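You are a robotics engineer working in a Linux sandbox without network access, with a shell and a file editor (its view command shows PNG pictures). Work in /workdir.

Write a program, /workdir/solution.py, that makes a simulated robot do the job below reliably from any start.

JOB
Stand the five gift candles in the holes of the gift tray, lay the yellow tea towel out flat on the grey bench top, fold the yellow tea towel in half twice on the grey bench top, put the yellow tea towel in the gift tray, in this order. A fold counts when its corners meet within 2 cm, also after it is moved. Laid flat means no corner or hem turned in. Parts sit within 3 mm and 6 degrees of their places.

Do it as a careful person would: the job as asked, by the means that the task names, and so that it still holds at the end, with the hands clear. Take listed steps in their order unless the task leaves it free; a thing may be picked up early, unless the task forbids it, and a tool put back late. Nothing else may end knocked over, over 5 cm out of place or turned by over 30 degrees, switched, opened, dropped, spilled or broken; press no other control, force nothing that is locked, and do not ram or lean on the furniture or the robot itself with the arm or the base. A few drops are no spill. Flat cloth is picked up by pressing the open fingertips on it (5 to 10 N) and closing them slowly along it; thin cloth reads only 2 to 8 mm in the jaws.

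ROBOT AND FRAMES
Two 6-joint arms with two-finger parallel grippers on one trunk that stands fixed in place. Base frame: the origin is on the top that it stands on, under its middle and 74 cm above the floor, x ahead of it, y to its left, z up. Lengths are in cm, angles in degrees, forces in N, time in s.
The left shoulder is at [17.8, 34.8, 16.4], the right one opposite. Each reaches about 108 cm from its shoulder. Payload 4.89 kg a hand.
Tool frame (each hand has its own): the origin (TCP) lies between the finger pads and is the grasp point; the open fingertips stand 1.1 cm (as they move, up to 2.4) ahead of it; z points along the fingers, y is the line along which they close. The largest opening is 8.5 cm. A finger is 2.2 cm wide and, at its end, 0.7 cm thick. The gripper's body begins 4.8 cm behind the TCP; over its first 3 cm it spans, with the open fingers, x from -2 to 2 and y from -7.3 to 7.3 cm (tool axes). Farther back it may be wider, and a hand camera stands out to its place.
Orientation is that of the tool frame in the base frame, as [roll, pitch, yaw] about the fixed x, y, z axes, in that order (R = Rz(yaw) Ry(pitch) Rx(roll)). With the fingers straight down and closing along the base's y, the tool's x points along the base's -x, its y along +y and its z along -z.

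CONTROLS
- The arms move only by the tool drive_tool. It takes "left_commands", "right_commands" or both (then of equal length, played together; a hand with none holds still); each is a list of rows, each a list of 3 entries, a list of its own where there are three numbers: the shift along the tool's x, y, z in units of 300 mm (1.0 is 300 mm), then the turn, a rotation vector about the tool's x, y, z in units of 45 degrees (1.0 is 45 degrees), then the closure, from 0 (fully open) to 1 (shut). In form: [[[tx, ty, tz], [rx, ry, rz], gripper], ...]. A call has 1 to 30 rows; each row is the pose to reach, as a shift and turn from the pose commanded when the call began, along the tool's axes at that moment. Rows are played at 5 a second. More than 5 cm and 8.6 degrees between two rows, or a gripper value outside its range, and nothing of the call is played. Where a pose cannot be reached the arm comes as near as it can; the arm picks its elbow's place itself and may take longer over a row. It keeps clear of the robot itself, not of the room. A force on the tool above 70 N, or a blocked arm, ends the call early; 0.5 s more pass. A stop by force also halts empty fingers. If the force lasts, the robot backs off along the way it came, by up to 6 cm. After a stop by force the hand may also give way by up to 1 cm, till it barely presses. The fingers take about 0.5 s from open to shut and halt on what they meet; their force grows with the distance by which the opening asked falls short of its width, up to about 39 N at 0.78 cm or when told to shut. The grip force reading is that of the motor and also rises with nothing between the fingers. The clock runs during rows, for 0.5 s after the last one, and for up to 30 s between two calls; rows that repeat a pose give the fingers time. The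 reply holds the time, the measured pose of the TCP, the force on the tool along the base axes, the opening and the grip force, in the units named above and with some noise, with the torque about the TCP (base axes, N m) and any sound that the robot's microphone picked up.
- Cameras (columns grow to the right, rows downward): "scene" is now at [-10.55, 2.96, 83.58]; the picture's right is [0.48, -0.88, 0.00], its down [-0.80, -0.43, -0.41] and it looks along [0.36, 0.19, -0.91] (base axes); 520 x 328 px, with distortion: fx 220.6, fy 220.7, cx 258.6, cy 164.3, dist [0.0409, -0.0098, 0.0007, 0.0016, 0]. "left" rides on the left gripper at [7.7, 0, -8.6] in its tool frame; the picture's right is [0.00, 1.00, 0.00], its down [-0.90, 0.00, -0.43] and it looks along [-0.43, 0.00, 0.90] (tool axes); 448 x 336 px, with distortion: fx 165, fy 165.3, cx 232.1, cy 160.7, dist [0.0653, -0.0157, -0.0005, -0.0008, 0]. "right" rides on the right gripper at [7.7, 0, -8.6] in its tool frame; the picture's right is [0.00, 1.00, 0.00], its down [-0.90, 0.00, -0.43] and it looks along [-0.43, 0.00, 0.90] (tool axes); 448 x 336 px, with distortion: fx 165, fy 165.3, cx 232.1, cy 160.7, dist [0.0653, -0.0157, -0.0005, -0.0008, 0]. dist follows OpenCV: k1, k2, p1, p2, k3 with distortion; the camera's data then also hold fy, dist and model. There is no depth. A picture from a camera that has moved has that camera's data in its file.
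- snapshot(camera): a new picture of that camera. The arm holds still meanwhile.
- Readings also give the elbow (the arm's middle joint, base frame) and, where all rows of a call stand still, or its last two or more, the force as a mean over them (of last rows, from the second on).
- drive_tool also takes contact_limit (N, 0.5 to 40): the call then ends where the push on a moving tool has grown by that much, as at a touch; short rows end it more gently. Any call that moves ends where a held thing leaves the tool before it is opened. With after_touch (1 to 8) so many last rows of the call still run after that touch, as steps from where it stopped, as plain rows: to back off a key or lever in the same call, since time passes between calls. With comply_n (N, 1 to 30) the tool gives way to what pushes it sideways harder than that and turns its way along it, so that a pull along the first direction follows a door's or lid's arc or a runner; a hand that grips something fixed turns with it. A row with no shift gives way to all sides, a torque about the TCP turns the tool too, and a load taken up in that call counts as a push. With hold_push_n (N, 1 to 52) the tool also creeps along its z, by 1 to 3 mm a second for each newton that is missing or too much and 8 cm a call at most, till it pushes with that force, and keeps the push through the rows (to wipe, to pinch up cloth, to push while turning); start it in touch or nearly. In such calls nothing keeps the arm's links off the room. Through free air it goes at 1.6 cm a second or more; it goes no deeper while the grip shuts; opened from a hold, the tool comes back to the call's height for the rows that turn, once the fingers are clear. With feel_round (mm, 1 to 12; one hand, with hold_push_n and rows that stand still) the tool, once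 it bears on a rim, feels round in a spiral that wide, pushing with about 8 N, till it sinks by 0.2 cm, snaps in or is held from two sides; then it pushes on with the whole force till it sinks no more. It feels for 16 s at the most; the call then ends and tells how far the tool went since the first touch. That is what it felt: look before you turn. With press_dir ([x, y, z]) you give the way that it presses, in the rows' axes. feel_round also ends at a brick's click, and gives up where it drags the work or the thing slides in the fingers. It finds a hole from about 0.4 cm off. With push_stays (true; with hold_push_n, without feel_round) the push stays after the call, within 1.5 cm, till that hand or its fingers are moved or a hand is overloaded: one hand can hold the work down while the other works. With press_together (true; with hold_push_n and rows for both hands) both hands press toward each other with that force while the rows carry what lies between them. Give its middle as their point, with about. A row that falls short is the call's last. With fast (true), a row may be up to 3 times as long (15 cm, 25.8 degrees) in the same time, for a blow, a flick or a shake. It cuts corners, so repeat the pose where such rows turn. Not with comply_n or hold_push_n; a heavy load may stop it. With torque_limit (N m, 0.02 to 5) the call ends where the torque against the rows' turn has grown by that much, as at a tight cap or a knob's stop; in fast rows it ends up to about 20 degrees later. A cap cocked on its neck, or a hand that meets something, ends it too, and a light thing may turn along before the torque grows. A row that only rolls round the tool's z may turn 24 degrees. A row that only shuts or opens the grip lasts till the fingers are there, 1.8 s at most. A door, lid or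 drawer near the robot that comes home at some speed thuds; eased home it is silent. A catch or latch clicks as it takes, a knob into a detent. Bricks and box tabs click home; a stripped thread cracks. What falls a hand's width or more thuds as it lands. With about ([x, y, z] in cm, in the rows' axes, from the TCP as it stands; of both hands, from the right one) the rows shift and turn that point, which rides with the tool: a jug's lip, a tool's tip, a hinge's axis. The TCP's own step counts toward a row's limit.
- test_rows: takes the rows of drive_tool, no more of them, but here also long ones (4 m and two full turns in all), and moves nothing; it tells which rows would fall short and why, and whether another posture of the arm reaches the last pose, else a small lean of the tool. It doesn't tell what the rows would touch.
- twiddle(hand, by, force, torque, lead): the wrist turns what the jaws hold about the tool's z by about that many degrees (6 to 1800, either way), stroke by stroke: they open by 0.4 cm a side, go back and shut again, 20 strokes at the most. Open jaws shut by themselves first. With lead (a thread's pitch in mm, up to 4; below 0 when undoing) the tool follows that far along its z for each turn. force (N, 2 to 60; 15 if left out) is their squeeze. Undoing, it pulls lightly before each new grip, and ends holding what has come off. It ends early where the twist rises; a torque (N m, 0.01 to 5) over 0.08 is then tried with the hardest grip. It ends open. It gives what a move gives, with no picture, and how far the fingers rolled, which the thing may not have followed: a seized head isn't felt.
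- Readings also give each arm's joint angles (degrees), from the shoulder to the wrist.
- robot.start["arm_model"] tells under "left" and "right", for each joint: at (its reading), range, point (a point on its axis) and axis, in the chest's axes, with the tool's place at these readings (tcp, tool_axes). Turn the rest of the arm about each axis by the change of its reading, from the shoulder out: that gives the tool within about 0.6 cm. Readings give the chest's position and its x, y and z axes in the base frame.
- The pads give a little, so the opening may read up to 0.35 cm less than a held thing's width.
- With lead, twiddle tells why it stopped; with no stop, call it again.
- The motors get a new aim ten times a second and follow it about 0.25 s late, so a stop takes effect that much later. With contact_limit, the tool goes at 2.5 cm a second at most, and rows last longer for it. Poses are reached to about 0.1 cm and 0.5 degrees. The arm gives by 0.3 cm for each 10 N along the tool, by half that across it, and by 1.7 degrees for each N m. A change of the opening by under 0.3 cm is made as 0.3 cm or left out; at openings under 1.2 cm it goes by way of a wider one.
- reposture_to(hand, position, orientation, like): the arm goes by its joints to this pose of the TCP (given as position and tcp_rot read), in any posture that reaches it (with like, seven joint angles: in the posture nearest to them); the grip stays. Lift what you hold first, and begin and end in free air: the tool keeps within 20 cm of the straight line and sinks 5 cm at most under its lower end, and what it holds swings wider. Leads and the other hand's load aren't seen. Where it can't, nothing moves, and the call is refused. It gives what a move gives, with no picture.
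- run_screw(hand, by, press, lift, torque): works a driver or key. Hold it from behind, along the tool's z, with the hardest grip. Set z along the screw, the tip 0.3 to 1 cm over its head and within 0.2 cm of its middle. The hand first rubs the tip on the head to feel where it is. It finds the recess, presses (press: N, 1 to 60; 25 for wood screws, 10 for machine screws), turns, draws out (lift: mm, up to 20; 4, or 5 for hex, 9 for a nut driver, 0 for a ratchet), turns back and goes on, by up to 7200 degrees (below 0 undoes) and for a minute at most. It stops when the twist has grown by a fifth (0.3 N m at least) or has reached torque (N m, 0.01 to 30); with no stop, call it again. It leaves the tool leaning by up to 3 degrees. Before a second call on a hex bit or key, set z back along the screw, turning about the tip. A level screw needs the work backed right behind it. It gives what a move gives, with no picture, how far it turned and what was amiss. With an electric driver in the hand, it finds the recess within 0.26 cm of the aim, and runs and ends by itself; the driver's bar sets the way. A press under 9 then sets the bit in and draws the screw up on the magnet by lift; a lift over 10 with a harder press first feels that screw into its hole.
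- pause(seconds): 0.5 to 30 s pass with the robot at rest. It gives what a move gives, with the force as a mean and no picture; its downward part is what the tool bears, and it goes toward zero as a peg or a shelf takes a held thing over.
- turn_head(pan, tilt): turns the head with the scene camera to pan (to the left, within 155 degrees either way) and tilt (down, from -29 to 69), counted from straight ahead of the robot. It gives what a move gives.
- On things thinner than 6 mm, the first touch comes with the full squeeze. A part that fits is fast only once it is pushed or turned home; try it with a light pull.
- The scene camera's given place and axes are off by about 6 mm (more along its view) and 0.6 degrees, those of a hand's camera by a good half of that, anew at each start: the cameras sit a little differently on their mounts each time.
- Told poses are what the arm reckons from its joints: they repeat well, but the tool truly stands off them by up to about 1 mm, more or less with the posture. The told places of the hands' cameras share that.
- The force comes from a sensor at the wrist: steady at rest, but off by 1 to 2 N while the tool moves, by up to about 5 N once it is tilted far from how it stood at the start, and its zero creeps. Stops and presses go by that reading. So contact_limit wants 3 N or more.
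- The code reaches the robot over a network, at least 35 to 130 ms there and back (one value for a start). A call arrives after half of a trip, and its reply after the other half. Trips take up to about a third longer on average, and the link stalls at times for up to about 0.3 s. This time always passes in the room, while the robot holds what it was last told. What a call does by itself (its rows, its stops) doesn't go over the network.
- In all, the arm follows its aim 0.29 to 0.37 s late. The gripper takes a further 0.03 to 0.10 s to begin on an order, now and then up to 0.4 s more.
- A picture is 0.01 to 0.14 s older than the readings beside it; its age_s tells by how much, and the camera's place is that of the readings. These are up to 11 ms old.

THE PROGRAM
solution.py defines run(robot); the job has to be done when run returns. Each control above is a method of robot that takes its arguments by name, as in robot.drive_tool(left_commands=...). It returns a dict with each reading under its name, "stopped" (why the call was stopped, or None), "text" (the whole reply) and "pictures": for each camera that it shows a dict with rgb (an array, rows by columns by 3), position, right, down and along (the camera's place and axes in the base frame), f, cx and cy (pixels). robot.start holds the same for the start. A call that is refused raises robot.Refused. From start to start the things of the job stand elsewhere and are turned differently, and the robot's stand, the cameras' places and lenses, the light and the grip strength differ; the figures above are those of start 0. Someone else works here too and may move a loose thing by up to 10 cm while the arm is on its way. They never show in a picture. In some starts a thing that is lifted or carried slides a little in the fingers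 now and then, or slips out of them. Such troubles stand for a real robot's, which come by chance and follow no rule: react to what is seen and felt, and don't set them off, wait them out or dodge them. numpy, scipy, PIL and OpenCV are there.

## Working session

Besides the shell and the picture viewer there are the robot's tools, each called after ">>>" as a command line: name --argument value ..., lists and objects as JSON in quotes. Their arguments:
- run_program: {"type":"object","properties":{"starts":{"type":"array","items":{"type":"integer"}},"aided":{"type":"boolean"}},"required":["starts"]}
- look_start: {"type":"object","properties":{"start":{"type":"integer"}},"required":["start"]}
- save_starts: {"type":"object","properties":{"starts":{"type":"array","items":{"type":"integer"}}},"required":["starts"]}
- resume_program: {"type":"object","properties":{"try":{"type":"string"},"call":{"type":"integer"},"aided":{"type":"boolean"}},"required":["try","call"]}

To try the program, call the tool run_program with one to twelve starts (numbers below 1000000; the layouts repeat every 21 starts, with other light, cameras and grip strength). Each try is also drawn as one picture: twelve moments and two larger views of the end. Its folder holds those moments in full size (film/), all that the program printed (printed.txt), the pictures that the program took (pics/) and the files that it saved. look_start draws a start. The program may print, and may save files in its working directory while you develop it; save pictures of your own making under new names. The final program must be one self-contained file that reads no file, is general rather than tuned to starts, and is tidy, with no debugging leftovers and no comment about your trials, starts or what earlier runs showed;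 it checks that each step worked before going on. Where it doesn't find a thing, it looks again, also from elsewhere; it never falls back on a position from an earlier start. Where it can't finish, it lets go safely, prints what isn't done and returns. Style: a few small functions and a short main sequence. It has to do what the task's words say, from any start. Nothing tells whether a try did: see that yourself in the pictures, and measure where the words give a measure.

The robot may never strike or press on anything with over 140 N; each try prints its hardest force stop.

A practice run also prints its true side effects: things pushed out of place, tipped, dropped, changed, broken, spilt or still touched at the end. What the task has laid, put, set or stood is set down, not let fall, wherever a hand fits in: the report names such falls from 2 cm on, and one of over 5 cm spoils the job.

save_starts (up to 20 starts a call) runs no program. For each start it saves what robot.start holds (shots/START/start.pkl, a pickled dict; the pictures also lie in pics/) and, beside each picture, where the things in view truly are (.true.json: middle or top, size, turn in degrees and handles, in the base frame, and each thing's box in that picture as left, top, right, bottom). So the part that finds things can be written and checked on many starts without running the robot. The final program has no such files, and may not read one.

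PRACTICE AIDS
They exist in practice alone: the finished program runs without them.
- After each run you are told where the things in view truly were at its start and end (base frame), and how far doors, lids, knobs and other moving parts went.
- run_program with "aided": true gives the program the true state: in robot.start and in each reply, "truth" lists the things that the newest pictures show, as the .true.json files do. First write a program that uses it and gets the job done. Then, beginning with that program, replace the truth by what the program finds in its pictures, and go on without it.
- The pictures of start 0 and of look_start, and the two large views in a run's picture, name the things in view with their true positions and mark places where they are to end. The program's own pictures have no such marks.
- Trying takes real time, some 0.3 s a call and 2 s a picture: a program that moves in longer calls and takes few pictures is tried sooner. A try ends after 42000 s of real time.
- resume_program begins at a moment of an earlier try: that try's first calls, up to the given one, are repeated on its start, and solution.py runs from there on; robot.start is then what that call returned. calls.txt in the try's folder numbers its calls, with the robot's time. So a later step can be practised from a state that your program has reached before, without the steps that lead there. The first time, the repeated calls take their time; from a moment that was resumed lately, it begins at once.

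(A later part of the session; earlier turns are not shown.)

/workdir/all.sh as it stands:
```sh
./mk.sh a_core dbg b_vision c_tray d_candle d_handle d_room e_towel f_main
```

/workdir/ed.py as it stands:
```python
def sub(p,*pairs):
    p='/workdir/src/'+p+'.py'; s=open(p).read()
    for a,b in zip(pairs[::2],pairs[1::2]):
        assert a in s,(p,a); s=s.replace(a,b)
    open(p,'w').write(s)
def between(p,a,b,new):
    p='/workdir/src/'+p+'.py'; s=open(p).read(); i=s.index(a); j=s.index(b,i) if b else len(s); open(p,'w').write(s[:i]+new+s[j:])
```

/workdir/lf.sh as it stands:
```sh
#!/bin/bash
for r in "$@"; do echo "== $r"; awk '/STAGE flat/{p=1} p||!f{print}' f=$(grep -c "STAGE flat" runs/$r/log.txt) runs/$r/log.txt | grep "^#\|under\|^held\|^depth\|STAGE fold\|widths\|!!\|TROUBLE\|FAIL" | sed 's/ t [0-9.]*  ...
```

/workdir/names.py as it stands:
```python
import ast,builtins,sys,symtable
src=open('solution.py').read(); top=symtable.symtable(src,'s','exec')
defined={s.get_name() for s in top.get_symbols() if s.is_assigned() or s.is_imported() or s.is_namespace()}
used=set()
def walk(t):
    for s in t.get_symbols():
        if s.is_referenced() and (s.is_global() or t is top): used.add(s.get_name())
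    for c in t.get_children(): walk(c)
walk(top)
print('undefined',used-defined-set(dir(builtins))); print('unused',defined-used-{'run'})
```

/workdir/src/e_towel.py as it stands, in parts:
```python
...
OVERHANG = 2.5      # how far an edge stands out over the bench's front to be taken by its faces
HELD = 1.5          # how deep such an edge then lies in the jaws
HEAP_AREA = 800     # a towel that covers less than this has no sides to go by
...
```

>>> resume_program --try "044_start124" --call 276 --aided true

```text
start 124: the program ran to its end; ended at 878 s after 115 calls; force stops 0; side effects: none; picture: runs/057_start124/film.png
truly, at the start (base frame, cm): gift tray middle [26.0, 16.8, 1.5], turned 15.0 degrees; gift candle middle [50.7, 45.8, 3.5], turned 94.0 degrees; gift candle middle [44.3, 40.2, 3.5], turned -161.0 degrees; gift candle middle [37.7, 43.1, 3.5], turned 93.0 degrees; gift candle middle [30.9, 42.8, 3.5], turned 93.0 degrees; gift candle middle [24.2, 40.7, 3.5], turned -63.0 degrees; yellow tea towel middle [33.1, -8.8, 2.0], its own corners [[22.0, -13.9, 0.1], [28.0, -6.8, 0.1], [34.6, -2.7, 2.3], [50.2, -16.4, 0.1]], 25% lying open; grey bench top top [15.7, -10.4, 0.0], turned -90.0 degrees; gift tray top [23.2, 16.1, 0.5], turned 15.0 degrees; candle board middle [37.7, 43.1, 0.5], turned 93.0 degrees
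truly, at the end (base frame, cm): gift tray middle [33.9, 21.1, 1.5], turned 0.0 degrees; gift candle middle [45.4, 21.1, 3.1], turned 66.0 degrees; gift candle middle [45.3, 27.4, 3.1], turned 161.0 degrees; gift candle middle [45.5, 15.0, 3.1], turned 55.0 degrees; gift candle middle [45.4, 8.7, 3.1], turned -66.0 degrees; gift candle middle [45.3, 33.6, 3.1], turned -90.0 degrees; yellow tea towel middle [30.3, 20.8, 0.8], its own corners [[38.9, 8.9, 0.8], [38.6, 9.2, 0.9], [38.2, 9.0, 1.1], [38.7, 8.9, 0.6]], 25% lying open; grey bench top top [15.7, -10.4, 0.0], turned -90.0 degrees; gift tray top [31.0, 21.0, 0.5], turned 0.0 degrees; tealight pack middle [49.2, -46.8, 1.0], turned 93.0 degrees; birthday candle pack middle [41.4, -46.8, 0.9], turned 93.0 degrees; green mailer right inner wall middle [39.5, -58.6, 0.2], turned to 0.0 degrees (shut 90.0, open 0.0); green mailer right wall top middle [39.5, -62.1, 0.2], turned to 0.0 degrees (shut 90.0, open 0.0); matchbox middle [33.8, -46.8, 0.8], turned 93.0 degrees; green mailer right front ear middle [48.6, -66.7, 0.2], turned to -0.0 degrees (shut 90.0, open 0.0); green mailer right outer wall middle [39.5, -65.7, 0.2], turned to -0.0 degrees (shut 90.0, open 0.0)
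truly, parts that move: green mailer right inner wall turns from 90 (shut) to 0 (open) degrees: 0 at the start, 0 to 0 on the way, 0 at the end; green mailer right wall top turns from 90 (shut) to 0 (open) degrees: 0 at the start, 0 to 0 on the way, 0 at the end; green mailer right outer wall turns from 90 (shut) to 0 (open) degrees: -0 at the start, -0 to -0 on the way, -0 at the end; green mailer right front ear turns from 90 (shut) to 0 (open) degrees: -0 at the start, -0 to -0 on the way, -0 at the end; green mailer right back ear turns from 90 (shut) to 0 (open) degrees: 0 at the start, 0 to 0 on the way, 0 at the end
```

```bash
cd /workdir && ./lf.sh 057_start124 | grep -v "^slip\|^under" | cut -c1-120
```

```text
== 057_start124
survey 5 5.4,-32.8,0.1 | 6.1,1.8,0.1 | 55.4,1.0,0.1 | 55.0,-32.9,0.1 ^0.6
survey 13 7.9,-33.2,0.1 | 8.2,1.3,0.1 | 57.5,0.9,-0.4 | 56.8,-32.8,-1.3 ^0.6
low 16 7.9,-33.2,0.1 | 8.2,1.3,0.1 | 57.5,0.9,1.2 | 57.0,-32.9,1.0 ^1.4
shut 19 7.9,-33.2,0.1 | 8.2,1.3,0.1 | 56.8,0.7,2.3 | 56.9,-32.7,2.4 ^2.4
widths [0.2,0.17]
carry 22 51.7,-33.3,0.3 | 51.0,1.2,0.1 | 41.2,0.7,45.2 | 41.2,-32.6,45.2 ^45.2
depth [1.5] [1.6]
carry 27 50.8,-33.3,0.3 | 50.0,1.2,0.1 | 40.8,0.4,11.5 | 41.7,-33.0,11.5 ^11.5
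depth [1.5] [1.6]
carry 31 50.8,-33.3,0.3 | 50.0,1.2,0.1 | 49.9,0.5,2.4 | 50.5,-32.9,2.4 ^2.4
depth [0.2 1.6] [0.4 1.6]
survey 40 50.8,-33.3,0.1 | 50.0,1.2,0.1 | 50.1,1.0,0.3 | 50.8,-32.9,0.3 ^1.1
STAGE fold 40 [0.3 0.4] 1.1 [38.4,-16.1,0.2]
survey 49 18.8,-25.4,0.1 | 53.6,-25.2,0.1 | 53.4,-25.3,0.3 | 19.2,-25.4,0.3 ^1.2
survey 57 22.6,-25.3,0.1 | 57.3,-25.1,-0.1 | 57.2,-25.1,0.2 | 23.0,-25.3,0.3 ^1.1
low 60 22.6,-25.3,0.1 | 57.2,-25.0,1.1 | 57.1,-25.1,1.2 | 23.0,-25.3,0.3 ^1.4
shut 63 22.6,-25.3,0.1 | 56.8,-24.7,2.2 | 56.9,-24.7,2.3 | 23.0,-25.3,0.3 ^2.5
widths [0.23,0.23]
carry 66 51.4,-25.7,0.3 | 43.6,-24.7,30.1 | 43.5,-24.8,30.0 | 51.1,-25.5,0.1 ^30.1
depth [] [1.4 1.3]
carry 70 51.2,-25.6,0.2 | 42.3,-24.9,11.4 | 42.2,-24.9,11.3 | 50.9,-25.5,0.1 ^11.5
depth [] [1.5 1.4]
carry 74 51.2,-25.6,0.3 | 51.0,-25.1,2.3 | 50.9,-25.2,2.3 | 50.9,-25.5,0.1 ^2.7
depth [] [0.4 1.5 1.4 0. ]
survey 83 51.2,-25.6,0.3 | 51.3,-25.2,0.4 | 51.0,-25.4,0.5 | 50.9,-25.5,0.1 ^1.6
STAGE fold 83 [0.3 0.4 0.4 0.4 0.4 0.6] 1.6 [43.5,-13.2,0.4]
survey 86 51.2,-25.6,0.3 | 51.3,-25.2,0.4 | 51.0,-25.4,0.5 | 50.9,-25.5,0.1 ^1.6
survey 94 57.3,-25.7,0.2 | 57.4,-25.2,0.4 | 57.1,-25.4,0.5 | 57.0,-25.5,0.0 ^1.6
low 97 57.1,-25.6,1.3 | 57.2,-25.2,1.5 | 57.0,-25.5,1.5 | 56.9,-25.5,1.0 ^1.7
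shut 100 56.8,-25.3,2.3 | 56.9,-24.9,2.4 | 56.6,-25.2,2.4 | 56.5,-25.2,2.0 ^2.5
widths [0.4,0.49]
carry 103 42.8,-9.2,24.7 | 42.8,-8.8,24.8 | 42.6,-9.1,24.7 | 42.7,-9.1,24.3 ^24.8
depth [] [1.4 1.5 1.3 1. ]
carry 106 37.3,9.0,3.5 | 37.3,9.4,3.6 | 37.1,9.1,3.5 | 37.3,9.1,3.2 ^3.6
depth [] [1.4 1.5 1.3 1.1]
STAGE fold 115 [0.3 0.4 0.4 0.5 0.7 0.8] 2.2 [30.3,20.8,0.8]
```

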